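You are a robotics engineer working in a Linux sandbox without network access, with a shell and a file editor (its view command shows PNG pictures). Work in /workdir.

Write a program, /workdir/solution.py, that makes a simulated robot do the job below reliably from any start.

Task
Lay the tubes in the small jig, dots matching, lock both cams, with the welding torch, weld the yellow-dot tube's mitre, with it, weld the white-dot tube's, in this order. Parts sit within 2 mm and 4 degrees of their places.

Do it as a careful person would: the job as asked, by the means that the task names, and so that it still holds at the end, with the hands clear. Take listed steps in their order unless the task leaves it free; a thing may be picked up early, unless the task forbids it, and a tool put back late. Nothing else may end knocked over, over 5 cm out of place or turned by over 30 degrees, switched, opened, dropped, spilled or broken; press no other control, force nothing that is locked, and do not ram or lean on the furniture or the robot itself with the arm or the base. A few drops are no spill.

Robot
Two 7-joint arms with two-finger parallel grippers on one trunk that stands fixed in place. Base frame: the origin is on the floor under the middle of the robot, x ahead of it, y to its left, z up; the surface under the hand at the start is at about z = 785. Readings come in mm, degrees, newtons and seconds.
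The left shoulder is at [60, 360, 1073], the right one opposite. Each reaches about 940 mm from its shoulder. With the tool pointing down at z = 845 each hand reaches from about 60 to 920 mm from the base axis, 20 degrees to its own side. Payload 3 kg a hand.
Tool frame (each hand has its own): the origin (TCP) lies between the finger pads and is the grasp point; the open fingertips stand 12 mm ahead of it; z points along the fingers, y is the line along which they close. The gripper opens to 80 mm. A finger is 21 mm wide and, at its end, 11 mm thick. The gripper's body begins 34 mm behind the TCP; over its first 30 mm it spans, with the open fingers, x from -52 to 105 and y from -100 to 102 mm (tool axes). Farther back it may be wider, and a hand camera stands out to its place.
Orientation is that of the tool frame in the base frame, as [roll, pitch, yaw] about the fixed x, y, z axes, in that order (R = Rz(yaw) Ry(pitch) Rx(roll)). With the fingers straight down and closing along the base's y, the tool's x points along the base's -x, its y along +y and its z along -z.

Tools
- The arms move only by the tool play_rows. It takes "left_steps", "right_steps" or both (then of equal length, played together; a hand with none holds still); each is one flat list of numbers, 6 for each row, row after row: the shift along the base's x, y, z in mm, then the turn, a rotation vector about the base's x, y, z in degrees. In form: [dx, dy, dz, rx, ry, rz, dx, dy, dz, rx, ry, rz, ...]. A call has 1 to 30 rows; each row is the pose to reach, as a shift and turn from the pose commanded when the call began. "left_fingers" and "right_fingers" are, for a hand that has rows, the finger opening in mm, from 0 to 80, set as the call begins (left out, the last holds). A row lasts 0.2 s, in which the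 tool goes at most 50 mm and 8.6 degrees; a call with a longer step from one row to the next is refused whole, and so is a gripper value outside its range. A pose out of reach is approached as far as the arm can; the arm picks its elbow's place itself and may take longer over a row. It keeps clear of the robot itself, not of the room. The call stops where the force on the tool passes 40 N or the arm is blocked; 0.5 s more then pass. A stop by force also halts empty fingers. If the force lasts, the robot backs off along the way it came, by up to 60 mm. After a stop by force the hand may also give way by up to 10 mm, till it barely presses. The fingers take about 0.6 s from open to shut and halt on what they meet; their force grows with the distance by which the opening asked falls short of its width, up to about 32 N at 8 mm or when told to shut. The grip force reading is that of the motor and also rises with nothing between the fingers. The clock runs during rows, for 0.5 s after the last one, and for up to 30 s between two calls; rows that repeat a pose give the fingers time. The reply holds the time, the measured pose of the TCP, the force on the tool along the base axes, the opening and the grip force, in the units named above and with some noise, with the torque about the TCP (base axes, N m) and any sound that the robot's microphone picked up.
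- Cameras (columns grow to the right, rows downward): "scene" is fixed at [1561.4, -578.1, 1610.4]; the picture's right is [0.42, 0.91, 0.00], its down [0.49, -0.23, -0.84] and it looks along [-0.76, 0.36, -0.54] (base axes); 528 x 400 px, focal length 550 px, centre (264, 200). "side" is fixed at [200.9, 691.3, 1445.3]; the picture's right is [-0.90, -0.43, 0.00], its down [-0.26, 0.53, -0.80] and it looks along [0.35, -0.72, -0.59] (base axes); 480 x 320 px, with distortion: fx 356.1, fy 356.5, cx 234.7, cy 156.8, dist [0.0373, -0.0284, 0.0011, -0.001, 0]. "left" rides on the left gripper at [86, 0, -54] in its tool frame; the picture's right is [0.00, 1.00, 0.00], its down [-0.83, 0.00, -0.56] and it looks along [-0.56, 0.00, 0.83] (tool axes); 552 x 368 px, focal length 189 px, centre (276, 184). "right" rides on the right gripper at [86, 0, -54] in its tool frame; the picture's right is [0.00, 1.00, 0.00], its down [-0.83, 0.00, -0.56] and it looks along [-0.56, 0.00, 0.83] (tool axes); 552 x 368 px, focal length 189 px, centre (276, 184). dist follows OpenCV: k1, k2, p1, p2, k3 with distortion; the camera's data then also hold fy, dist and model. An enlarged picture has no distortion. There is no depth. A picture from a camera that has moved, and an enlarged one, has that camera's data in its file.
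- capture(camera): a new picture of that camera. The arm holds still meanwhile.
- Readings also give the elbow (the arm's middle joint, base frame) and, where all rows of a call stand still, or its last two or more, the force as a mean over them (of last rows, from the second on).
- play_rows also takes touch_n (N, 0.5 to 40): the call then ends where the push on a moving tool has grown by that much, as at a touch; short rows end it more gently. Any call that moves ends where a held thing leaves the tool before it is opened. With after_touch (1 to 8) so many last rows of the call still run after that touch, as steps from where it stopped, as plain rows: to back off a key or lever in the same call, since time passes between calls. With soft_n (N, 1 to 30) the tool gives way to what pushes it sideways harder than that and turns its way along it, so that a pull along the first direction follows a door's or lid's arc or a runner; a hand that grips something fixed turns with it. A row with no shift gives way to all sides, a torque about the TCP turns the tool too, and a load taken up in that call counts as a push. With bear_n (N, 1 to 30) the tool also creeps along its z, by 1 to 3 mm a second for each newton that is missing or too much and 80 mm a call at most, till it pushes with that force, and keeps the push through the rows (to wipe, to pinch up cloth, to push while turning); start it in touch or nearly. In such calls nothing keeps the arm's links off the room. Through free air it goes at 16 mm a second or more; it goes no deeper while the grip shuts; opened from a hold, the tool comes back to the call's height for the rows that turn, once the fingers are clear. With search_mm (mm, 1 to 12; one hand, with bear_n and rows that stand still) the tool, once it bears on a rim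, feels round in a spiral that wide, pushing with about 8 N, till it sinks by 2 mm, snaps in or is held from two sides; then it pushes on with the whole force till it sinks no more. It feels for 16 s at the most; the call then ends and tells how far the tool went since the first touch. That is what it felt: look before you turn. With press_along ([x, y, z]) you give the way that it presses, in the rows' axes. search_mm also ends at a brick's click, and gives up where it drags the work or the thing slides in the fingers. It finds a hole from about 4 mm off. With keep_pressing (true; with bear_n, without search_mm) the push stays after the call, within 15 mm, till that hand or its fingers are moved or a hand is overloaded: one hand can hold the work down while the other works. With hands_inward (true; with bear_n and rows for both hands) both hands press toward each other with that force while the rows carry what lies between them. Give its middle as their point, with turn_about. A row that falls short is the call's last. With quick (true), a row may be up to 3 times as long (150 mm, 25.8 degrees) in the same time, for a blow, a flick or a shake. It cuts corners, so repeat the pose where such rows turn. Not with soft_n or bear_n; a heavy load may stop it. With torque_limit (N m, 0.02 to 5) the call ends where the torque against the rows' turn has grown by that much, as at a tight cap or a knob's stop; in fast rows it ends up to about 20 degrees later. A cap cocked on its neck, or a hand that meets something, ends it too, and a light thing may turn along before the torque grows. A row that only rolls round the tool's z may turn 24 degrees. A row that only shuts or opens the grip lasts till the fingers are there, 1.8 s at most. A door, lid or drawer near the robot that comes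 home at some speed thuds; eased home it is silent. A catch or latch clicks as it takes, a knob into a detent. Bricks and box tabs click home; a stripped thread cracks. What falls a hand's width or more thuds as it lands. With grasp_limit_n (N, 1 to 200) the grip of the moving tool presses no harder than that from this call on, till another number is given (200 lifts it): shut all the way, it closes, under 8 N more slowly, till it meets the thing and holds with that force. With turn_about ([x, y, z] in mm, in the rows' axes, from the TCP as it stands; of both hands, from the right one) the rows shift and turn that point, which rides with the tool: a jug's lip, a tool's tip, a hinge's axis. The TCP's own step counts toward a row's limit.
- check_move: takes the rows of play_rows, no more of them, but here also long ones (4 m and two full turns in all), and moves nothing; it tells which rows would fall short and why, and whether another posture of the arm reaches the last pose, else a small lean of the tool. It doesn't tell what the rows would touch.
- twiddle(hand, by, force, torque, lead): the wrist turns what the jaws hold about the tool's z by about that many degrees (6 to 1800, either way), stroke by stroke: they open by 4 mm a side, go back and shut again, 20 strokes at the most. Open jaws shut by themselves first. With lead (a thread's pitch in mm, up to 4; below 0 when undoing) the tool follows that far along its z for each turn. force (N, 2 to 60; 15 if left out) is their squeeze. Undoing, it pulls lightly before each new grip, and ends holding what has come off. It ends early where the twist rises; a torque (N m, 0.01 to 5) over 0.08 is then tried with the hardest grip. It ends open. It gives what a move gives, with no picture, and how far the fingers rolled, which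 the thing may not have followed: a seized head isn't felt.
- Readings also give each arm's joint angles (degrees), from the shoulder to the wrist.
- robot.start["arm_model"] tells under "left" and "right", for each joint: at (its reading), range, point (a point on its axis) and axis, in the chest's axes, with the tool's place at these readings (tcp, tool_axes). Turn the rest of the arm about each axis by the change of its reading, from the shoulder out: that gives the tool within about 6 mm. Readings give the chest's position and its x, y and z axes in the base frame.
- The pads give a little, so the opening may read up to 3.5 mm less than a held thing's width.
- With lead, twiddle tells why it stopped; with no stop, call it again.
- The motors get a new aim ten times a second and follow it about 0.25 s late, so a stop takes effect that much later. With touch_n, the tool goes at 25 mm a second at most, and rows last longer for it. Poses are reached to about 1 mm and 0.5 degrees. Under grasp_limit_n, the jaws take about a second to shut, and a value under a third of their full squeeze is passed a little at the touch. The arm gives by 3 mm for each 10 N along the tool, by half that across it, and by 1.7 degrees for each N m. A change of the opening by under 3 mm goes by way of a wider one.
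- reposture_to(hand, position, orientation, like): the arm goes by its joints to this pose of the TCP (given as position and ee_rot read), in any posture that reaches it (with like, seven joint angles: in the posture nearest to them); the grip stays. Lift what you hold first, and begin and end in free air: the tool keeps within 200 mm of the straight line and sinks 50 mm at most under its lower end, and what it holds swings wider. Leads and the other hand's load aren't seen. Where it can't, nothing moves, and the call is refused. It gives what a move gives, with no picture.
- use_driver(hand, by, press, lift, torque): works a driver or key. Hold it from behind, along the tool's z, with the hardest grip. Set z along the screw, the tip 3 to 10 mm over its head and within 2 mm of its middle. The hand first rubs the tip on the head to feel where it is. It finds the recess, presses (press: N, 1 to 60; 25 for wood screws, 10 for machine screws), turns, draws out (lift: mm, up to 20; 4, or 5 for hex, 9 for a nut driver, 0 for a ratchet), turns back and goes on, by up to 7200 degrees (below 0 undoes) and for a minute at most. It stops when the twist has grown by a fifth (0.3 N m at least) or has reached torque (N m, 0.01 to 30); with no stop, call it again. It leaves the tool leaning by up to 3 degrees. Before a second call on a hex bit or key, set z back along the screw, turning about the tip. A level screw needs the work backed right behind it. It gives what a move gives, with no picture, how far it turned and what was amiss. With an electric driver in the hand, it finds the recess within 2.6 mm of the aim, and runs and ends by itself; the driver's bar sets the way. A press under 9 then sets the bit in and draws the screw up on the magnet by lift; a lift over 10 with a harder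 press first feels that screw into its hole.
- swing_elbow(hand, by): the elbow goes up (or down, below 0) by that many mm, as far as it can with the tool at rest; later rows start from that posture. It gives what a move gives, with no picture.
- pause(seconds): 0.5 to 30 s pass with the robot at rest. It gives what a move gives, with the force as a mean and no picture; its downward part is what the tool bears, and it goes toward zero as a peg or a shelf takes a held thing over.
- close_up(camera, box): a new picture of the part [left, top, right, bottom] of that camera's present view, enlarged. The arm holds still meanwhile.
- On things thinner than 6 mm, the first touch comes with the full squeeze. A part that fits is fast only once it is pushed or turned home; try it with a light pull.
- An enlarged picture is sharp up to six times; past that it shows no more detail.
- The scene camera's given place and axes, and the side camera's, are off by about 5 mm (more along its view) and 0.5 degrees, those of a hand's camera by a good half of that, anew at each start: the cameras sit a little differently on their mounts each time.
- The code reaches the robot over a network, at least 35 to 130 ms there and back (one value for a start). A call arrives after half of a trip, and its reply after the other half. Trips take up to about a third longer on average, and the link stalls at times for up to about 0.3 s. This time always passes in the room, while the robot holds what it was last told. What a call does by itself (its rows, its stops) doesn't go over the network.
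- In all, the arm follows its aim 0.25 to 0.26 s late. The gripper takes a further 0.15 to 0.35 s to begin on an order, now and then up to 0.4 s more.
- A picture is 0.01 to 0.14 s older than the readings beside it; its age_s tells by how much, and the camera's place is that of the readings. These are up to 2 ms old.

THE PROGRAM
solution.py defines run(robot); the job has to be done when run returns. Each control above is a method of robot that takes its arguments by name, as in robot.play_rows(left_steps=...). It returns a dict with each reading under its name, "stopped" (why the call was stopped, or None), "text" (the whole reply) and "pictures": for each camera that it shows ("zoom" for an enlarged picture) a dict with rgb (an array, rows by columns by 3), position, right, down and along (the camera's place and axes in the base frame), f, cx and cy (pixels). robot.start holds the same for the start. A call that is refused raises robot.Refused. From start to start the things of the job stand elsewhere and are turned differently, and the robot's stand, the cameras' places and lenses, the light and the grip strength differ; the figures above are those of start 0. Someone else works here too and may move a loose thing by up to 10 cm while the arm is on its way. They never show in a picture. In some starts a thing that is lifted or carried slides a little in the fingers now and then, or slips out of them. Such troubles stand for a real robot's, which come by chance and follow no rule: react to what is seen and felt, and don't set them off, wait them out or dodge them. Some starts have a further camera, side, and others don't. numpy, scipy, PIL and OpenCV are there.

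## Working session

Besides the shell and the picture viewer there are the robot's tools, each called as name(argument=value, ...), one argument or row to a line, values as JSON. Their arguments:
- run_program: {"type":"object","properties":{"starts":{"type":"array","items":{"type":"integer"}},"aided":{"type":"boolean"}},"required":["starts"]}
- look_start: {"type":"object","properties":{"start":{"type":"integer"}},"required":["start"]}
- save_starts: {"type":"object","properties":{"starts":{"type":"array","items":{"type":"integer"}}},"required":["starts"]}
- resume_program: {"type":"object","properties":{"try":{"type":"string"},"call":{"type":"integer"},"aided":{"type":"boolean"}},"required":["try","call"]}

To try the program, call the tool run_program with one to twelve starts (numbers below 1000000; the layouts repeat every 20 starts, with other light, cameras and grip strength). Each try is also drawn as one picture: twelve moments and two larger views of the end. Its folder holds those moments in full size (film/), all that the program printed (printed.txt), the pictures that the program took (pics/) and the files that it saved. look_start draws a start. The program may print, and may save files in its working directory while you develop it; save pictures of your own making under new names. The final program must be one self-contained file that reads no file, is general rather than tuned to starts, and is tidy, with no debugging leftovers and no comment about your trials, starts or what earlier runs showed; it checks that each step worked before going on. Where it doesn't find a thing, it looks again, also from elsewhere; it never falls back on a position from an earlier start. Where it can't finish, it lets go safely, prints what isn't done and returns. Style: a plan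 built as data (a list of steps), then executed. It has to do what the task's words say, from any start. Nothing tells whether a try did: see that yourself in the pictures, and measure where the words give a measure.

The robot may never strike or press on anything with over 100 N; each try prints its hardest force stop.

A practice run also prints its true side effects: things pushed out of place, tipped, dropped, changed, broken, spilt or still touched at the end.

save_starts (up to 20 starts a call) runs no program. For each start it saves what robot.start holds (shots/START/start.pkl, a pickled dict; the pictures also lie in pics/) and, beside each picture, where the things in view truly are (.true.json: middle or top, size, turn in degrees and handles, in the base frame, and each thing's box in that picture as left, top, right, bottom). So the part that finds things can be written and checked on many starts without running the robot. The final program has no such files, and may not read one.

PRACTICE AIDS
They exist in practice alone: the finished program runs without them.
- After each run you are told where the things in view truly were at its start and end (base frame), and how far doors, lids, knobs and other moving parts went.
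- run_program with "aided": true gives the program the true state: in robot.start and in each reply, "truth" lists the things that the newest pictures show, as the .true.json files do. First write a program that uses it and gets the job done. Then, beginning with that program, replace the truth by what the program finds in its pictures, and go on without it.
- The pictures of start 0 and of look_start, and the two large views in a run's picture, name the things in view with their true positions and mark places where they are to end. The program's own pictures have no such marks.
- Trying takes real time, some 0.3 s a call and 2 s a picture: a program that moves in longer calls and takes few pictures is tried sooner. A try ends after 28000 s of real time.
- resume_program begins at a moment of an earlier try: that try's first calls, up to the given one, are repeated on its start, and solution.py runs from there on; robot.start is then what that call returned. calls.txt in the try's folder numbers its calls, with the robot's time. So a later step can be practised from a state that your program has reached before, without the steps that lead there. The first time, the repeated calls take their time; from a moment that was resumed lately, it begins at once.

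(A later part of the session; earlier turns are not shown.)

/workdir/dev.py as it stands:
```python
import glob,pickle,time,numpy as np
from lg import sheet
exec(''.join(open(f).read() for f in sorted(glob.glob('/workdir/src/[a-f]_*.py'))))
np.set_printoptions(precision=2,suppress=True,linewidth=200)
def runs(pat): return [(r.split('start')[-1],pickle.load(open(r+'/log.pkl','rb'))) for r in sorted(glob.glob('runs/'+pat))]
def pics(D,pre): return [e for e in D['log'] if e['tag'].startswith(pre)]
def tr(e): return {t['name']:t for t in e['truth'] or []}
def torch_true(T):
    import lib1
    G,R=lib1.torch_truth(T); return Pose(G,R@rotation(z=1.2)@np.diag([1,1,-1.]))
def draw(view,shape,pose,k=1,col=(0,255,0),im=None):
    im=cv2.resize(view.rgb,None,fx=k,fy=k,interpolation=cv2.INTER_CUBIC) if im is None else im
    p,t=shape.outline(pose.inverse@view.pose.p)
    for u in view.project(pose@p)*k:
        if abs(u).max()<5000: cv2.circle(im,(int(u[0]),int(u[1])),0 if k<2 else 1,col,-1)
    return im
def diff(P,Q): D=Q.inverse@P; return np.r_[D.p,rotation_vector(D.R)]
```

run_program(
  starts=[46,60,62,63,65,67,68,70,71,72,75,76],
  aided=true,
)

```text
start 46: the program ran to its end; ended at 232 s after 115 calls; force stops 0; side effects: leg side a is still touched; picture: runs/028_start46/film.png
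truly, at the start (base frame, mm): mitred bar middle [616.0, 75.0, 797.0], turned -74.0 degrees; yellow-dot tube middle [667.0, 165.0, 797.0], turned 17.0 degrees; white-dot tube middle [632.0, 292.0, 797.0], turned -43.0 degrees; welding torch middle [627.0, -468.0, 801.0], turned 0.0 degrees; yellow cam lever middle [610.0, -40.0, 811.0], turned to 90.0 degrees (shut 0.0, open 90.0); butt joint plate middle [814.0, 290.0, 787.0], turned -90.0 degrees; white cam lever middle [720.0, -40.0, 811.0], turned to 90.0 degrees (shut 0.0, open 90.0); butt joint plate middle [866.0, 290.0, 787.0], turned -90.0 degrees; torch trigger middle [636.0, -448.0, 802.0], turned to -0.0 degrees (shut 0.0, open 8.0); angle bracket middle [837.0, -150.0, 804.0], turned -90.0 degrees; fillet base plate middle [820.0, -150.0, 787.0], turned -90.0 degrees; box section offcut middle [880.0, 492.0, 812.0], turned 0.0 degrees; channel offcut middle [860.0, 56.0, 810.0], turned -92.0 degrees
truly, at the end (base frame, mm): mitred bar middle [664.0, 130.0, 797.0], turned -74.0 degrees; yellow-dot tube middle [667.0, 165.0, 797.0], turned 17.0 degrees; white-dot tube middle [632.0, 292.0, 797.0], turned -43.0 degrees; welding torch middle [627.0, -468.0, 801.0], turned 0.0 degrees; yellow cam lever middle [610.0, -40.0, 811.0], turned to 90.0 degrees (shut 0.0, open 90.0); white cam lever middle [720.0, -40.0, 811.0], turned to 90.0 degrees (shut 0.0, open 90.0); channel offcut middle [860.0, 56.0, 810.0], turned -92.0 degrees; butt joint plate middle [814.0, 290.0, 787.0], turned -90.0 degrees; channel offcut middle [860.0, -21.0, 810.0], turned -90.0 degrees; butt joint plate middle [866.0, 290.0, 787.0], turned -90.0 degrees; torch trigger middle [636.0, -448.0, 802.0], turned to -0.0 degrees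 (shut 0.0, open 8.0); gas nozzle middle [514.0, -592.0, 800.0], turned 0.0 degrees; fillet base plate middle [820.0, -150.0, 787.0], turned -90.0 degrees; angle bracket middle [837.0, -150.0, 804.0], turned -90.0 degrees; near frame rail middle [995.0, -108.0, 869.0], turned -90.0 degrees; box section offcut middle [880.0, 492.0, 812.0], turned 0.0 degrees
truly, parts that move: yellow cam lever turns from 0 (shut) to 90 (open) degrees: 90 at the start, 90 to 90 on the way, 90 at the end; white cam lever turns from 0 (shut) to 90 (open) degrees: 90 at the start, 90 to 90 on the way, 90 at the end; torch trigger turns from 0 (shut) to 8 (open) degrees: -0 at the start, -0 to -0 on the way, -0 at the end; near clamp arm turns from 0 (shut) to 85 (open) degrees: 1.3 at the start, 1.3 to 1.3 on the way, 1.3 at the end; near clamp handle turns from 0 (shut) to 60 (open) degrees: -0 at the start, -0 to -0 on the way, -0 at the end
Stopped: the red-dot bar could not be seated. Not done: lay the red-dot bar; lay the yellow-dot tube; lay the white-dot tube.

start 60: the program ran to its end; ended at 175 s after 98 calls; force stops 0; side effects: none; picture: runs/028_start60/film.png
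truly, at the start (base frame, mm): mitred bar middle [576.0, 131.0, 797.0], turned 91.0 degrees; yellow-dot tube middle [558.0, 191.0, 797.0], turned -5.0 degrees; white-dot tube middle [537.0, 298.0, 797.0], turned 149.0 degrees; welding torch middle [583.0, -399.0, 801.0], turned -1.0 degrees; torch trigger middle [593.0, -380.0, 801.0], turned to -0.0 degrees (shut 0.0, open 8.0); yellow cam lever middle [560.0, 10.0, 811.0], turned to 90.0 degrees (shut 0.0, open 90.0); white cam lever middle [670.0, 10.0, 811.0], turned to 90.0 degrees (shut 0.0, open 90.0); angle bracket middle [787.0, -100.0, 804.0], turned -90.0 degrees; fillet base plate middle [770.0, -100.0, 787.0], turned -90.0 degrees; gas nozzle middle [466.0, -520.0, 800.0], turned -1.0 degrees; butt joint plate middle [764.0, 340.0, 787.0], turned -90.0 degrees
truly, at the end (base frame, mm): mitred bar middle [615.0, -138.0, 807.0], turned -90.0 degrees; yellow-dot tube middle [548.0, -78.0, 807.0], turned -90.0 degrees; white-dot tube middle [683.0, -79.0, 807.0], turned -90.0 degrees; welding torch middle [583.0, -399.0, 801.0], turned -1.0 degrees; white cam lever middle [670.0, 10.0, 811.0], turned to 90.0 degrees (shut 0.0, open 90.0); fillet base plate middle [770.0, -100.0, 787.0], turned -90.0 degrees; angle bracket middle [787.0, -100.0, 804.0], turned -90.0 degrees; yellow cam lever middle [560.0, 10.0, 811.0], turned to 90.0 degrees (shut 0.0, open 90.0); channel offcut middle [810.0, 29.0, 810.0], turned -90.0 degrees; channel offcut middle [810.0, 106.0, 810.0], turned -92.0 degrees; near frame rail middle [945.0, -58.0, 869.0], turned -90.0 degrees; torch trigger middle [593.0, -380.0, 801.0], turned to -0.0 degrees (shut 0.0, open 8.0); gas nozzle middle [466.0, -520.0, 800.0], turned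 -1.0 degrees; near clamp arm middle [969.0, -331.0, 900.0], turned to 1.3 degrees (shut 0.0, open 85.0); torch cable middle [949.0, -390.0, 858.0]; near clamp handle middle [1001.0, -331.0, 950.0], turned to -0.0 degrees (shut 0.0, open 60.0)
truly, parts that move: torch trigger turns from 0 (shut) to 8 (open) degrees: -0 at the start, -0 to -0 on the way, -0 at the end; yellow cam lever turns from 0 (shut) to 90 (open) degrees: 90 at the start, 90 to 90 on the way, 90 at the end; white cam lever turns from 0 (shut) to 90 (open) degrees: 90 at the start, 90 to 90 on the way, 90 at the end; near clamp arm turns from 0 (shut) to 85 (open) degrees: 1.3 at the start, 1.3 to 1.3 on the way, 1.3 at the end; near clamp handle turns from 0 (shut) to 60 (open) degrees: -0 at the start, -0 to -0 on the way, -0 at the end
The job is done.

start 62: the program ran to its end; ended at 457 s after 193 calls; force stops 0; side effects: none; picture: runs/028_start62/film.png
truly, at the start (base frame, mm): mitred bar middle [501.0, 124.0, 797.0], turned 60.0 degrees; yellow-dot tube middle [414.0, 231.0, 797.0], turned -156.0 degrees; white-dot tube middle [556.0, 271.0, 797.0], turned -43.0 degrees; welding torch middle [498.0, -421.0, 801.0], turned -4.0 degrees; angle bracket middle [687.0, -150.0, 804.0], turned -90.0 degrees; white cam lever middle [570.0, -40.0, 811.0], turned to 90.0 degrees (shut 0.0, open 90.0); fillet base plate middle [670.0, -150.0, 787.0], turned -90.0 degrees; yellow cam lever middle [460.0, -40.0, 811.0], turned to 90.0 degrees (shut 0.0, open 90.0); torch trigger middle [509.0, -402.0, 802.0], turned to -0.0 degrees (shut 0.0, open 8.0); channel offcut middle [710.0, -21.0, 810.0], turned -90.0 degrees; near frame rail middle [845.0, -108.0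, 869.0], turned -90.0 degrees; near clamp arm middle [869.0, -381.0, 900.0], turned to 1.3 degrees (shut 0.0, open 85.0); near clamp handle middle [901.0, -381.0, 950.0], turned to -0.0 degrees (shut 0.0, open 60.0); butt joint plate middle [664.0, 290.0, 787.0], turned -90.0 degrees; channel offcut middle [710.0, 56.0, 810.0], turned -92.0 degrees; butt joint plate middle [716.0, 290.0, 787.0], turned -90.0 degrees
truly, at the end (base frame, mm): mitred bar middle [515.0, -188.0, 807.0], turned -90.0 degrees; yellow-dot tube middle [448.0, -129.0, 807.0], turned -90.0 degrees; white-dot tube middle [572.0, 295.0, 797.0], turned -46.0 degrees; welding torch middle [498.0, -421.0, 801.0], turned -4.0 degrees; torch trigger middle [509.0, -402.0, 802.0], turned to -0.0 degrees (shut 0.0, open 8.0); yellow cam lever middle [460.0, -40.0, 811.0], turned to 90.0 degrees (shut 0.0, open 90.0); white cam lever middle [570.0, -40.0, 811.0], turned to 90.0 degrees (shut 0.0, open 90.0); gas nozzle middle [374.0, -535.0, 800.0], turned -4.0 degrees; torch cable middle [815.0, -464.0, 850.0]; near clamp arm middle [869.0, -381.0, 900.0], turned to 1.3 degrees (shut 0.0, open 85.0); channel offcut middle [710.0, -21.0, 810.0], turned -90.0 degrees; angle bracket middle [687.0, -150.0, 804.0], turned -90.0 degrees; near clamp handle middle [901.0, -381.0, 950.0], turned to -0.0 degrees (shut 0.0, open 60.0); first ram pusher middle [852.0, -566.0, 877.0], slid to 21.7 (shut 0.0, open 25.0); fillet base plate middle [670.0, -150.0, 787.0], turned -90.0 degrees; channel offcut middle [710.0, 56.0, 810.0], turned -92.0 degrees
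truly, parts that move: white cam lever turns from 0 (shut) to 90 (open) degrees: 90 at the start, 90 to 90 on the way, 90 at the end; yellow cam lever turns from 0 (shut) to 90 (open) degrees: 90 at the start, 90 to 90 on the way, 90 at the end; torch trigger turns from 0 (shut) to 8 (open) degrees: -0 at the start, -0 to -0 on the way, -0 at the end; near clamp arm turns from 0 (shut) to 85 (open) degrees: 1.3 at the start, 1.3 to 1.3 on the way, 1.3 at the end; near clamp handle turns from 0 (shut) to 60 (open) degrees: -0 at the start, -0 to -0 on the way, -0 at the end; first ram pusher slides from 0 (shut) to 25 (open) mm: 21.7 at the start, 21.7 to 21.7 on the way, 21.7 at the end
Stopped: the white-dot tube could not be seated. Not done: lay the white-dot tube.

start 63: the program ran to its end; ended at 177 s after 101 calls; force stops 0; side effects: none; picture: runs/028_start63/film.png
truly, at the start (base frame, mm): mitred bar middle [680.0, 133.0, 797.0], turned -114.0 degrees; yellow-dot tube middle [576.0, 53.0, 797.0], turned -177.0 degrees; white-dot tube middle [631.0, 307.0, 797.0], turned -77.0 degrees; welding torch middle [641.0, -416.0, 801.0], turned -4.0 degrees; yellow cam lever middle [610.0, -40.0, 811.0], turned to 90.0 degrees (shut 0.0, open 90.0); butt joint plate middle [814.0, 290.0, 787.0], turned -90.0 degrees; white cam lever middle [720.0, -40.0, 811.0], turned to 90.0 degrees (shut 0.0, open 90.0); butt joint plate middle [866.0, 290.0, 787.0], turned -90.0 degrees; channel offcut middle [860.0, 56.0, 810.0], turned -92.0 degrees; torch trigger middle [652.0, -396.0, 802.0], turned to -0.0 degrees (shut 0.0, open 8.0); channel offcut middle [860.0, -21.0, 810.0], turned -90.0 degrees; angle bracket middle [837.0, -150.0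, 804.0], turned -90.0 degrees; fillet base plate middle [820.0, -150.0, 787.0], turned -90.0 degrees
truly, at the end (base frame, mm): mitred bar middle [665.0, -188.0, 807.0], turned -90.0 degrees; yellow-dot tube middle [598.0, -129.0, 807.0], turned -90.0 degrees; white-dot tube middle [733.0, -129.0, 807.0], turned -90.0 degrees; welding torch middle [641.0, -416.0, 801.0], turned -4.0 degrees; white cam lever middle [720.0, -40.0, 811.0], turned to 90.0 degrees (shut 0.0, open 90.0); fillet base plate middle [820.0, -150.0, 787.0], turned -90.0 degrees; angle bracket middle [837.0, -150.0, 804.0], turned -90.0 degrees; yellow cam lever middle [610.0, -40.0, 811.0], turned to 90.0 degrees (shut 0.0, open 90.0); channel offcut middle [860.0, -21.0, 810.0], turned -90.0 degrees; channel offcut middle [860.0, 56.0, 810.0], turned -92.0 degrees; near frame rail middle [996.0, -108.0, 869.0], turned -90.0 degrees; gas nozzle middle [519.0, -531.0, 800.0], turned -4.0 degrees; torch trigger middle [652.0, -396.0, 802.0], turned to -0.0 degrees (shut 0.0, open 8.0); near clamp arm middle [1019.0, -381.0, 900.0], turned to 1.3 degrees (shut 0.0, open 85.0); butt joint plate middle [814.0, 290.0, 787.0], turned -90.0 degrees; butt joint plate middle [866.0, 290.0, 787.0], turned -90.0 degrees
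truly, parts that move: yellow cam lever turns from 0 (shut) to 90 (open) degrees: 90 at the start, 90 to 90 on the way, 90 at the end; white cam lever turns from 0 (shut) to 90 (open) degrees: 90 at the start, 90 to 90 on the way, 90 at the end; torch trigger turns from 0 (shut) to 8 (open) degrees: -0 at the start, -0 to -0 on the way, -0 at the end; near clamp arm turns from 0 (shut) to 85 (open) degrees: 1.3 at the start, 1.3 to 1.3 on the way, 1.3 at the end; near clamp handle turns from 0 (shut) to 60 (open) degrees: -0 at the start, -0 to -0 on the way, -0 at the end
The job is done.

start 65: the program ran to its end; ended at 423 s after 171 calls; force stops 0; side effects: none; picture: runs/028_start65/film.png
truly, at the start (base frame, mm): mitred bar middle [549.0, 204.0, 797.0], turned 66.0 degrees; yellow-dot tube middle [654.0, 379.0, 797.0], turned 34.0 degrees; white-dot tube middle [515.0, 374.0, 797.0], turned -80.0 degrees; welding torch middle [592.0, -314.0, 801.0], turned -2.0 degrees; yellow cam lever middle [560.0, 60.0, 811.0], turned to 90.0 degrees (shut 0.0, open 90.0); white cam lever middle [670.0, 60.0, 811.0], turned to 90.0 degrees (shut 0.0, open 90.0); butt joint plate middle [764.0, 390.0, 787.0], turned -90.0 degrees; torch trigger middle [603.0, -294.0, 802.0], turned to -0.0 degrees (shut 0.0, open 8.0); angle bracket middle [787.0, -50.0, 804.0], turned -90.0 degrees; fillet base plate middle [770.0, -50.0, 787.0], turned -90.0 degrees; butt joint plate middle [816.0, 390.0, 787.0], turned -90.0 degrees
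truly, at the end (base frame, mm): mitred bar middle [615.0, -87.0, 807.0], turned -90.0 degrees; yellow-dot tube middle [548.0, -29.0, 807.0], turned -90.0 degrees; white-dot tube middle [717.0, 27.0, 817.0], turned -55.0 degrees; welding torch middle [592.0, -314.0, 801.0], turned -2.0 degrees; gas nozzle middle [473.0, -431.0, 800.0], turned -2.0 degrees; yellow cam lever middle [560.0, 60.0, 811.0], turned to 90.0 degrees (shut 0.0, open 90.0); torch trigger middle [603.0, -294.0, 802.0], turned to -0.0 degrees (shut 0.0, open 8.0); white cam lever middle [670.0, 60.0, 811.0], turned to 90.0 degrees (shut 0.0, open 90.0); channel offcut middle [810.0, 79.0, 810.0], turned -90.0 degrees; angle bracket middle [787.0, -50.0, 804.0], turned -90.0 degrees; fillet base plate middle [770.0, -50.0, 787.0], turned -90.0 degrees; channel offcut middle [810.0, 156.0, 810.0], turned -92.0 degrees; tube offcut middle [838.0, -620.0, 800.0], turned -35.0 degrees; torch cable middle [922.0, -379.0, 852.0]; near frame rail middle [946.0, -8.0, 869.0], turned -90.0 degrees; first ram pusher middle [952.0, -466.0, 877.0], slid to 21.7 (shut 0.0, open 25.0)
truly, parts that move: yellow cam lever turns from 0 (shut) to 90 (open) degrees: 90 at the start, 90 to 90 on the way, 90 at the end; white cam lever turns from 0 (shut) to 90 (open) degrees: 90 at the start, 90 to 90 on the way, 90 at the end; torch trigger turns from 0 (shut) to 8 (open) degrees: -0 at the start, -0 to -0 on the way, -0 at the end; near clamp arm turns from 0 (shut) to 85 (open) degrees: 1.3 at the start, 1.3 to 1.3 on the way, 1.3 at the end; first ram pusher slides from 0 (shut) to 25 (open) mm: 21.7 at the start, 21.7 to 21.7 on the way, 21.7 at the end
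Stopped: the white-dot tube could not be seated. Not done: lay the white-dot tube.

start 67: the program ran to its end; ended at 264 s after 147 calls; force stops 0; side effects: none; picture: runs/028_start67/film.png
truly, at the start (base frame, mm): mitred bar middle [545.0, 144.0, 797.0], turned -84.0 degrees; yellow-dot tube middle [637.0, 219.0, 797.0], turned 172.0 degrees; white-dot tube middle [525.0, 377.0, 797.0], turned 81.0 degrees; welding torch middle [531.0, -414.0, 802.0], turned 1.0 degrees; butt joint plate middle [714.0, 340.0, 787.0], turned -90.0 degrees; yellow cam lever middle [510.0, 10.0, 811.0], turned to 90.0 degrees (shut 0.0, open 90.0); white cam lever middle [620.0, 10.0, 811.0], turned to 90.0 degrees (shut 0.0, open 90.0); butt joint plate middle [766.0, 340.0, 787.0], turned -90.0 degrees; angle bracket middle [737.0, -100.0, 804.0], turned -90.0 degrees; channel offcut middle [760.0, 106.0, 810.0], turned -92.0 degrees; fillet base plate middle [720.0, -100.0, 787.0], turned -90.0 degrees; torch trigger middle [540.0, -394.0, 802.0], turned to -0.0 degrees (shut 0.0, open 8.0)
truly, at the end (base frame, mm): mitred bar middle [564.0, -138.0, 807.0], turned -90.0 degrees; yellow-dot tube middle [497.0, -79.0, 807.0], turned -90.0 degrees; white-dot tube middle [633.0, -79.0, 807.0], turned -90.0 degrees; welding torch middle [531.0, -414.0, 802.0], turned 1.0 degrees; white cam lever middle [620.0, 10.0, 811.0], turned to 90.0 degrees (shut 0.0, open 90.0); fillet base plate middle [720.0, -100.0, 787.0], turned -90.0 degrees; angle bracket middle [737.0, -100.0, 804.0], turned -90.0 degrees; yellow cam lever middle [510.0, 10.0, 811.0], turned to 90.0 degrees (shut 0.0, open 90.0); channel offcut middle [760.0, 29.0, 810.0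], turned -90.0 degrees; channel offcut middle [760.0, 106.0, 810.0], turned -92.0 degrees; torch trigger middle [540.0, -394.0, 802.0], turned to -0.0 degrees (shut 0.0, open 8.0); near frame rail middle [895.0, -58.0, 869.0], turned -90.0 degrees; gas nozzle middle [419.0, -539.0, 800.0], turned 1.0 degrees; near clamp arm middle [919.0, -331.0, 900.0], turned to 1.3 degrees (shut 0.0, open 85.0); torch cable middle [896.0, -385.0, 859.0]; first ram pusher middle [902.0, -516.0, 877.0], slid to 21.7 (shut 0.0, open 25.0)
truly, parts that move: yellow cam lever turns from 0 (shut) to 90 (open) degrees: 90 at the start, 90 to 90 on the way, 90 at the end; white cam lever turns from 0 (shut) to 90 (open) degrees: 90 at the start, 90 to 90 on the way, 90 at the end; torch trigger turns from 0 (shut) to 8 (open) degrees: -0 at the start, -0 to -0 on the way, -0 at the end; near clamp arm turns from 0 (shut) to 85 (open) degrees: 1.3 at the start, 1.3 to 1.3 on the way, 1.3 at the end; first ram pusher slides from 0 (shut) to 25 (open) mm: 21.7 at the start, 21.7 to 21.7 on the way, 21.7 at the end; near clamp handle turns from 0 (shut) to 60 (open) degrees: -0 at the start, -0 to -0 on the way, -0 at the end
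The job is done.

start 68: the program ran to its end; ended at 172 s after 96 calls; force stops 0; side effects: none; picture: runs/028_start68/film.png
truly, at the start (base frame, mm): mitred bar middle [509.0, 140.0, 797.0], turned 88.0 degrees; yellow-dot tube middle [496.0, 240.0, 797.0], turned -28.0 degrees; white-dot tube middle [570.0, 345.0, 797.0], turned -3.0 degrees; welding torch middle [541.0, -394.0, 801.0], turned -2.0 degrees; butt joint plate middle [714.0, 340.0, 787.0], turned -90.0 degrees; yellow cam lever middle [510.0, 10.0, 811.0], turned to 90.0 degrees (shut 0.0, open 90.0); channel offcut middle [760.0, 106.0, 810.0], turned -92.0 degrees; butt joint plate middle [766.0, 340.0, 787.0], turned -90.0 degrees; white cam lever middle [620.0, 10.0, 811.0], turned to 90.0 degrees (shut 0.0, open 90.0); channel offcut middle [760.0, 29.0, 810.0], turned -90.0 degrees; torch trigger middle [551.0, -374.0, 802.0], turned to -0.0 degrees (shut 0.0, open 8.0); angle bracket middle [737.0, -100.0, 804.0], turned -90.0 degrees; fillet base plate middle [720.0, -100.0, 787.0], turned -90.0 degrees
truly, at the end (base frame, mm): mitred bar middle [566.0, -137.0, 807.0], turned -90.0 degrees; yellow-dot tube middle [498.0, -79.0, 807.0], turned -90.0 degrees; white-dot tube middle [632.0, -78.0, 807.0], turned -90.0 degrees; welding torch middle [541.0, -394.0, 801.0], turned -2.0 degrees; white cam lever middle [620.0, 10.0, 811.0], turned to 90.0 degrees (shut 0.0, open 90.0); fillet base plate middle [720.0, -100.0, 787.0], turned -90.0 degrees; angle bracket middle [737.0, -100.0, 804.0], turned -90.0 degrees; yellow cam lever middle [510.0, 10.0, 811.0], turned to 90.0 degrees (shut 0.0, open 90.0); channel offcut middle [760.0, 29.0, 810.0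], turned -90.0 degrees; channel offcut middle [760.0, 106.0, 810.0], turned -92.0 degrees; torch trigger middle [551.0, -374.0, 802.0], turned to -0.0 degrees (shut 0.0, open 8.0); near frame rail middle [895.0, -58.0, 869.0], turned -90.0 degrees; gas nozzle middle [422.0, -513.0, 800.0], turned -2.0 degrees; near clamp arm middle [919.0, -331.0, 900.0], turned to 1.3 degrees (shut 0.0, open 85.0); torch cable middle [884.0, -402.0, 855.0]; first ram pusher middle [902.0, -516.0, 877.0], slid to 21.7 (shut 0.0, open 25.0)
truly, parts that move: yellow cam lever turns from 0 (shut) to 90 (open) degrees: 90 at the start, 90 to 90 on the way, 90 at the end; white cam lever turns from 0 (shut) to 90 (open) degrees: 90 at the start, 90 to 90 on the way, 90 at the end; torch trigger turns from 0 (shut) to 8 (open) degrees: -0 at the start, -0 to -0 on the way, -0 at the end; near clamp arm turns from 0 (shut) to 85 (open) degrees: 1.3 at the start, 1.3 to 1.3 on the way, 1.3 at the end; first ram pusher slides from 0 (shut) to 25 (open) mm: 21.7 at the start, 21.7 to 21.7 on the way, 21.7 at the end; near clamp handle turns from 0 (shut) to 60 (open) degrees: -0 at the start, -0 to -0 on the way, -0 at the end
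The job is done.

start 70: the program ran to its end; ended at 179 s after 97 calls; force stops 0; side effects: none; picture: runs/028_start70/film.png
truly, at the start (base frame, mm): mitred bar middle [603.0, 272.0, 797.0], turned 104.0 degrees; yellow-dot tube middle [582.0, 437.0, 797.0], turned -164.0 degrees; white-dot tube middle [591.0, 357.0, 797.0], turned -170.0 degrees; welding torch middle [631.0, -312.0, 802.0], turned 3.0 degrees; yellow cam lever middle [610.0, 110.0, 811.0], turned to 90.0 degrees (shut 0.0, open 90.0); white cam lever middle [720.0, 110.0, 811.0], turned to 90.0 degrees (shut 0.0, open 90.0); torch trigger middle [640.0, -292.0, 802.0], turned to -0.0 degrees (shut 0.0, open 8.0)
truly, at the end (base frame, mm): mitred bar middle [665.0, -38.0, 807.0], turned -90.0 degrees; yellow-dot tube middle [597.0, 21.0, 807.0], turned -90.0 degrees; white-dot tube middle [733.0, 23.0, 807.0], turned -90.0 degrees; welding torch middle [631.0, -312.0, 802.0], turned 3.0 degrees; white cam lever middle [720.0, 110.0, 811.0], turned to 90.0 degrees (shut 0.0, open 90.0); fillet base plate middle [820.0, 0.0, 787.0], turned -90.0 degrees; angle bracket middle [837.0, 0.0, 804.0], turned -90.0 degrees; yellow cam lever middle [610.0, 110.0, 811.0], turned to 90.0 degrees (shut 0.0, open 90.0); channel offcut middle [860.0, 129.0, 810.0], turned -90.0 degrees; channel offcut middle [860.0, 206.0, 810.0], turned -92.0 degrees; gas nozzle middle [524.0, -441.0, 800.0], turned 3.0 degrees; near frame rail middle [996.0, 42.0, 869.0], turned -90.0 degrees; torch trigger middle [640.0, -292.0, 802.0], turned to -0.0 degrees (shut 0.0, open 8.0); near clamp arm middle [1019.0, -231.0, 900.0], turned to 1.3 degrees (shut 0.0, open 85.0); torch cable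 middle [1002.0, -280.0, 861.0]; near clamp handle middle [1051.0, -231.0, 950.0], turned to -0.0 degrees (shut 0.0, open 60.0)
truly, parts that move: yellow cam lever turns from 0 (shut) to 90 (open) degrees: 90 at the start, 90 to 90 on the way, 90 at the end; white cam lever turns from 0 (shut) to 90 (open) degrees: 90 at the start, 90 to 90 on the way, 90 at the end; torch trigger turns from 0 (shut) to 8 (open) degrees: -0 at the start, -0 to -0 on the way, -0 at the end; near clamp arm turns from 0 (shut) to 85 (open) degrees: 1.3 at the start, 1.3 to 1.3 on the way, 1.3 at the end; wire speed dial turns from 0 (shut) to 240 (open) degrees: 120 at the start, 120 to 120 on the way, 120 at the end; near clamp handle turns from 0 (shut) to 60 (open) degrees: -0 at the start, -0 to -0 on the way, -0 at the end
The job is done.

start 71: the program ran to its end; ended at 188 s after 103 calls; force stops 0; side effects: none; picture: runs/028_start71/film.png
truly, at the start (base frame, mm): mitred bar middle [487.0, 61.0, 797.0], turned -85.0 degrees; yellow-dot tube middle [488.0, 260.0, 797.0], turned 162.0 degrees; white-dot tube middle [457.0, 171.0, 797.0], turned -161.0 degrees; welding torch middle [478.0, -424.0, 802.0], turned 1.0 degrees; butt joint plate middle [664.0, 290.0, 787.0], turned -90.0 degrees; butt joint plate middle [716.0, 290.0, 787.0], turned -90.0 degrees; channel offcut middle [710.0, 56.0, 810.0], turned -92.0 degrees; white cam lever middle [570.0, -40.0, 811.0], turned to 90.0 degrees (shut 0.0, open 90.0); yellow cam lever middle [460.0, -40.0, 811.0], turned to 90.0 degrees (shut 0.0, open 90.0); angle bracket middle [687.0, -150.0, 804.0], turned -90.0 degrees; fillet base plate middle [670.0, -150.0, 787.0], turned -90.0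 degrees; torch trigger middle [487.0, -404.0, 802.0], turned to -0.0 degrees (shut 0.0, open 8.0); channel offcut middle [710.0, -21.0, 810.0], turned -90.0 degrees; near frame rail middle [846.0, -108.0, 869.0], turned -90.0 degrees; box section offcut middle [730.0, 492.0, 812.0], turned 0.0 degrees
truly, at the end (base frame, mm): mitred bar middle [516.0, -188.0, 807.0], turned -90.0 degrees; yellow-dot tube middle [447.0, -130.0, 807.0], turned -90.0 degrees; white-dot tube middle [582.0, -129.0, 807.0], turned -90.0 degrees; welding torch middle [478.0, -424.0, 802.0], turned 1.0 degrees; white cam lever middle [570.0, -40.0, 811.0], turned to 90.0 degrees (shut 0.0, open 90.0); fillet base plate middle [670.0, -150.0, 787.0], turned -90.0 degrees; angle bracket middle [687.0, -150.0, 804.0], turned -90.0 degrees; yellow cam lever middle [460.0, -40.0, 811.0], turned to 90.0 degrees (shut 0.0, open 90.0); channel offcut middle [710.0, -21.0, 810.0], turned -90.0 degrees; channel offcut middle [710.0, 56.0, 810.0], turned -92.0 degrees; torch trigger middle [487.0, -404.0, 802.0], turned to -0.0 degrees (shut 0.0, open 8.0); near frame rail middle [846.0, -108.0, 869.0], turned -90.0 degrees; gas nozzle middle [365.0, -548.0, 801.0], turned 1.0 degrees; torch cable middle [816.0, -479.0, 852.0]; near clamp arm middle [869.0, -381.0, 900.0], turned to 1.3 degrees (shut 0.0, open 85.0); near clamp handle middle [901.0, -381.0, 950.0], turned to -0.0 degrees (shut 0.0, open 60.0)
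truly, parts that move: white cam lever turns from 0 (shut) to 90 (open) degrees: 90 at the start, 90 to 90 on the way, 90 at the end; yellow cam lever turns from 0 (shut) to 90 (open) degrees: 90 at the start, 90 to 90 on the way, 90 at the end; torch trigger turns from 0 (shut) to 8 (open) degrees: -0 at the start, -0 to -0 on the way, -0 at the end; near clamp arm turns from 0 (shut) to 85 (open) degrees: 1.3 at the start, 1.3 to 1.3 on the way, 1.3 at the end; near clamp handle turns from 0 (shut) to 60 (open) degrees: -0 at the start, -0 to -0 on the way, -0 at the end; first ram pusher slides from 0 (shut) to 25 (open) mm: 21.7 at the start, 21.7 to 21.7 on the way, 21.7 at the end
The job is done.

start 72: the program ran to its end; ended at 177 s after 99 calls; force stops 0; side effects: none; picture: runs/028_start72/film.png
truly, at the start (base frame, mm): mitred bar middle [525.0, 149.0, 797.0], turned -105.0 degrees; yellow-dot tube middle [481.0, 287.0, 797.0], turned 97.0 degrees; white-dot tube middle [598.0, 303.0, 797.0], turned 53.0 degrees; welding torch middle [492.0, -375.0, 801.0], turned -3.0 degrees; yellow cam lever middle [460.0, 10.0, 811.0], turned to 90.0 degrees (shut 0.0, open 90.0); white cam lever middle [570.0, 10.0, 811.0], turned to 90.0 degrees (shut 0.0, open 90.0); angle bracket middle [687.0, -100.0, 804.0], turned -90.0 degrees; fillet base plate middle [670.0, -100.0, 787.0], turned -90.0 degrees; butt joint plate middle [664.0, 340.0, 787.0], turned -90.0 degrees; channel offcut middle [710.0, 29.0, 810.0], turned -90.0 degrees; butt joint plate middle [716.0, 340.0, 787.0], turned -90.0 degrees; torch trigger middle [503.0, -355.0, 801.0], turned to -0.0 degrees (shut 0.0, open 8.0); channel offcut middle [710.0, 106.0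, 810.0], turned -92.0 degrees; near frame rail middle [845.0, -58.0, 869.0], turned -90.0 degrees
truly, at the end (base frame, mm): mitred bar middle [515.0, -138.0, 807.0], turned -90.0 degrees; yellow-dot tube middle [447.0, -79.0, 807.0], turned -90.0 degrees; white-dot tube middle [583.0, -79.0, 807.0], turned -90.0 degrees; welding torch middle [492.0, -375.0, 801.0], turned -3.0 degrees; white cam lever middle [570.0, 10.0, 811.0], turned to 90.0 degrees (shut 0.0, open 90.0); fillet base plate middle [670.0, -100.0, 787.0], turned -90.0 degrees; angle bracket middle [687.0, -100.0, 804.0], turned -90.0 degrees; yellow cam lever middle [460.0, 10.0, 811.0], turned to 90.0 degrees (shut 0.0, open 90.0); channel offcut middle [710.0, 29.0, 810.0], turned -90.0 degrees; channel offcut middle [710.0, 106.0, 810.0], turned -92.0 degrees; near frame rail middle [845.0, -58.0, 869.0], turned -90.0 degrees; torch trigger middle [503.0, -355.0, 801.0], turned to -0.0 degrees (shut 0.0, open 8.0); gas nozzle middle [371.0, -491.0, 799.0], turned -3.0 degrees; torch cable middle [832.0, -409.0, 853.0]; first ram pusher middle [852.0, -516.0, 877.0], slid to 21.7 (shut 0.0, open 25.0); near clamp arm middle [869.0, -331.0, 900.0], turned to 1.3 degrees (shut 0.0, open 85.0)
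truly, parts that move: yellow cam lever turns from 0 (shut) to 90 (open) degrees: 90 at the start, 90 to 90 on the way, 90 at the end; white cam lever turns from 0 (shut) to 90 (open) degrees: 90 at the start, 90 to 90 on the way, 90 at the end; torch trigger turns from 0 (shut) to 8 (open) degrees: -0 at the start, -0 to -0 on the way, -0 at the end; first ram pusher slides from 0 (shut) to 25 (open) mm: 21.7 at the start, 21.7 to 21.7 on the way, 21.7 at the end; near clamp arm turns from 0 (shut) to 85 (open) degrees: 1.3 at the start, 1.3 to 1.3 on the way, 1.3 at the end; near clamp handle turns from 0 (shut) to 60 (open) degrees: -0 at the start, -0 to -0 on the way, -0 at the end
The job is done.

start 75: the program ran to its end; ended at 185 s after 104 calls; force stops 0; side effects: none; picture: runs/028_start75/film.png
truly, at the start (base frame, mm): mitred bar middle [541.0, 216.0, 797.0], turned 117.0 degrees; yellow-dot tube middle [632.0, 310.0, 797.0], turned -172.0 degrees; white-dot tube middle [550.0, 415.0, 797.0], turned -38.0 degrees; welding torch middle [585.0, -348.0, 801.0], turned 2.0 degrees; torch trigger middle [594.0, -328.0, 801.0], turned to -0.0 degrees (shut 0.0, open 8.0); angle bracket middle [787.0, -50.0, 804.0], turned -90.0 degrees; fillet base plate middle [770.0, -50.0, 787.0], turned -90.0 degrees; white cam lever middle [670.0, 60.0, 811.0], turned to 90.0 degrees (shut 0.0, open 90.0); yellow cam lever middle [560.0, 60.0, 811.0], turned to 90.0 degrees (shut 0.0, open 90.0); near clamp arm middle [969.0, -281.0, 900.0], turned to 1.3 degrees (shut 0.0, open 85.0); near clamp handle middle [1001.0, -281.0, 950.0], turned to -0.0 degrees (shut 0.0, open 60.0); near frame rail middle [946.0, -8.0, 869.0], turned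 -90.0 degrees; channel offcut middle [810.0, 79.0, 810.0], turned -90.0 degrees; torch cable middle [954.0, -341.0, 860.0]
truly, at the end (base frame, mm): mitred bar middle [615.0, -88.0, 807.0], turned -90.0 degrees; yellow-dot tube middle [548.0, -29.0, 807.0], turned -90.0 degrees; white-dot tube middle [683.0, -29.0, 807.0], turned -90.0 degrees; welding torch middle [585.0, -348.0, 801.0], turned 2.0 degrees; white cam lever middle [670.0, 60.0, 811.0], turned to 90.0 degrees (shut 0.0, open 90.0); fillet base plate middle [770.0, -50.0, 787.0], turned -90.0 degrees; angle bracket middle [787.0, -50.0, 804.0], turned -90.0 degrees; yellow cam lever middle [560.0, 60.0, 811.0], turned to 90.0 degrees (shut 0.0, open 90.0); channel offcut middle [810.0, 79.0, 810.0], turned -90.0 degrees; channel offcut middle [810.0, 156.0, 810.0], turned -92.0 degrees; near frame rail middle [946.0, -8.0, 869.0], turned -90.0 degrees; gas nozzle middle [475.0, -475.0, 800.0], turned 2.0 degrees; torch trigger middle [594.0, -328.0, 801.0], turned to -0.0 degrees (shut 0.0, open 8.0); near clamp arm middle [969.0, -281.0, 900.0], turned to 1.3 degrees (shut 0.0, open 85.0); torch cable middle [954.0, -341.0, 860.0]; near clamp handle middle [1001.0, -281.0, 950.0], turned to -0.0 degrees (shut 0.0, open 60.0)
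truly, parts that move: torch trigger turns from 0 (shut) to 8 (open) degrees: -0 at the start, -0 to -0 on the way, -0 at the end; white cam lever turns from 0 (shut) to 90 (open) degrees: 90 at the start, 90 to 90 on the way, 90 at the end; yellow cam lever turns from 0 (shut) to 90 (open) degrees: 90 at the start, 90 to 90 on the way, 90 at the end; near clamp arm turns from 0 (shut) to 85 (open) degrees: 1.3 at the start, 1.3 to 1.3 on the way, 1.3 at the end; near clamp handle turns from 0 (shut) to 60 (open) degrees: -0 at the start, -0 to -0 on the way, -0 at the end; first ram pusher slides from 0 (shut) to 25 (open) mm: 21.7 at the start, 21.7 to 21.7 on the way, 21.7 at the end
The job is done.

start 76: the program ran to its end; ended at 307 s after 151 calls; force stops 0; side effects: none; picture: runs/028_start76/film.png
truly, at the start (base frame, mm): mitred bar middle [537.0, 234.0, 797.0], turned -93.0 degrees; yellow-dot tube middle [494.0, 314.0, 797.0], turned 22.0 degrees; white-dot tube middle [516.0, 455.0, 797.0], turned 25.0 degrees; welding torch middle [531.0, -260.0, 802.0], turned -2.0 degrees; torch trigger middle [541.0, -240.0, 802.0], turned to -0.0 degrees (shut 0.0, open 8.0); yellow cam lever middle [510.0, 110.0, 811.0], turned to 90.0 degrees (shut 0.0, open 90.0); white cam lever middle [620.0, 110.0, 811.0], turned to 90.0 degrees (shut 0.0, open 90.0); angle bracket middle [737.0, 0.0, 804.0], turned -90.0 degrees; fillet base plate middle [720.0, 0.0, 787.0], turned -90.0 degrees; channel offcut middle [760.0, 129.0, 810.0], turned -90.0 degrees
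truly, at the end (base frame, mm): mitred bar middle [565.0, -37.0, 807.0], turned -90.0 degrees; yellow-dot tube middle [497.0, 21.0, 807.0], turned -90.0 degrees; white-dot tube middle [632.0, 23.0, 807.0], turned -90.0 degrees; welding torch middle [531.0, -260.0, 802.0], turned -2.0 degrees; white cam lever middle [620.0, 110.0, 811.0], turned to 90.0 degrees (shut 0.0, open 90.0); fillet base plate middle [720.0, 0.0, 787.0], turned -90.0 degrees; angle bracket middle [737.0, 0.0, 804.0], turned -90.0 degrees; yellow cam lever middle [510.0, 110.0, 811.0], turned to 90.0 degrees (shut 0.0, open 90.0); channel offcut middle [760.0, 129.0, 810.0], turned -90.0 degrees; channel offcut middle [760.0, 206.0, 810.0], turned -92.0 degrees; near frame rail middle [896.0, 42.0, 869.0], turned -90.0 degrees; torch trigger middle [541.0, -240.0, 802.0], turned to -0.0 degrees (shut 0.0, open 8.0); gas nozzle middle [413.0, -380.0, 802.0], turned -2.0 degrees; tube offcut middle [788.0, -570.0, 800.0], turned -35.0 degrees; near clamp arm middle [919.0, -231.0, 900.0], turned to 1.3 degrees (shut 0.0, open 85.0); torch cable middle [865.0, -331.0, 852.0]
truly, parts that move: torch trigger turns from 0 (shut) to 8 (open) degrees: -0 at the start, -0 to -0 on the way, -0 at the end; yellow cam lever turns from 0 (shut) to 90 (open) degrees: 90 at the start, 90 to 90 on the way, 90 at the end; white cam lever turns from 0 (shut) to 90 (open) degrees: 90 at the start, 90 to 90 on the way, 90 at the end; near clamp arm turns from 0 (shut) to 85 (open) degrees: 1.3 at the start, 1.3 to 1.3 on the way, 1.3 at the end; first ram pusher slides from 0 (shut) to 25 (open) mm: 21.7 at the start, 21.7 to 21.7 on the way, 21.7 at the end; wire speed dial turns from 0 (shut) to 240 (open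) degrees: 120 at the start, 120 to 120 on the way, 120 at the end
The job is done.
```

```bash
cd /workdir && ls && wc -l src/*.py && python3 rep.py '028*' 2>&1 | head -150
```

```text
beads.py
build.sh
d1.py
dev.py
e4.py
e6.py
hook.py
kin.py
lg.py
lib1.py
lw.py
main.py
mont.py
old
pics
rebuild.py
rep.py
res.py
runs
shots
solution.py
src
stage1.py
start0
survey.py
t1.py
t10.py
t11.py
t12.py
t13.py
t14.py
t15.py
t16.py
t17.py
t18.py
t19.py
t2.py
t20.py
t21.py
t22.py
t23.py
t24.py
t3.py
t4.py
t5.py
t6.py
t7.py
t8.py
t9.py
tacks.py
v
x1.py
x2.py
x3.py
x4.py
  102 src/a_core.py
  121 src/b_dots.py
   89 src/c_shapes.py
   62 src/d_parts.py
  109 src/e_torch.py
   55 src/f_jig.py
  176 src/g_arms.py
  495 src/h_job.py
 1209 total
== runs/028_start46
   #39 < pick_part:red None
   #58 < pick_part:red None
   #77 < pick_part:red None
   #96 < pick_part:red None
   #115 < pick_part:red None
   real s 301.33
== runs/028_start60
   real s 241.77
== runs/028_start62
   #68 seat_part:yellow : stopped in row 8 (left hand): the held thing left the tool; the commanded pose is now the measured one
   #68 < seat_part:yellow False
   #72 < is_seated:yellow False
   #110 seat_part:white : stopped in row 9 (left hand): the held thing left the tool; the commanded pose is now the measured one
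   #110 < seat_part:white False
   #114 < is_seated:white False
   #133 < find_part:white None
   #153 < find_part:white None
   #173 < find_part:white None
   #193 < find_part:white None
   real s 626.42
== runs/028_start63
   real s 253.39
== runs/028_start65
   #88 seat_part:white : stopped in row 21 (left hand): the held thing left the tool; the commanded pose is now the measured one
   #88 < seat_part:white False
   #92 < is_seated:white False
   #111 < find_part:white None
   #131 < find_part:white None
   #151 < find_part:white None
   #171 < find_part:white None
   real s 611.99
== runs/028_start67
   #110 < seat_part:white False
   #117 < is_seated:white False
   real s 404.66
== runs/028_start68
   real s 263.98
== runs/028_start70
   real s 244.61
== runs/028_start71
   real s 277.70
== runs/028_start72
   real s 263.45
== runs/028_start75
   real s 266.62
== runs/028_start76
   #67 < seat_part:yellow False
   #71 < is_seated:yellow False
   #118 seat_part:white : stopped in row 7 (left hand): the held thing left the tool; the commanded pose is now the measured one
   #118 < seat_part:white False
   #122 < is_seated:white False
   real s 400.40
```

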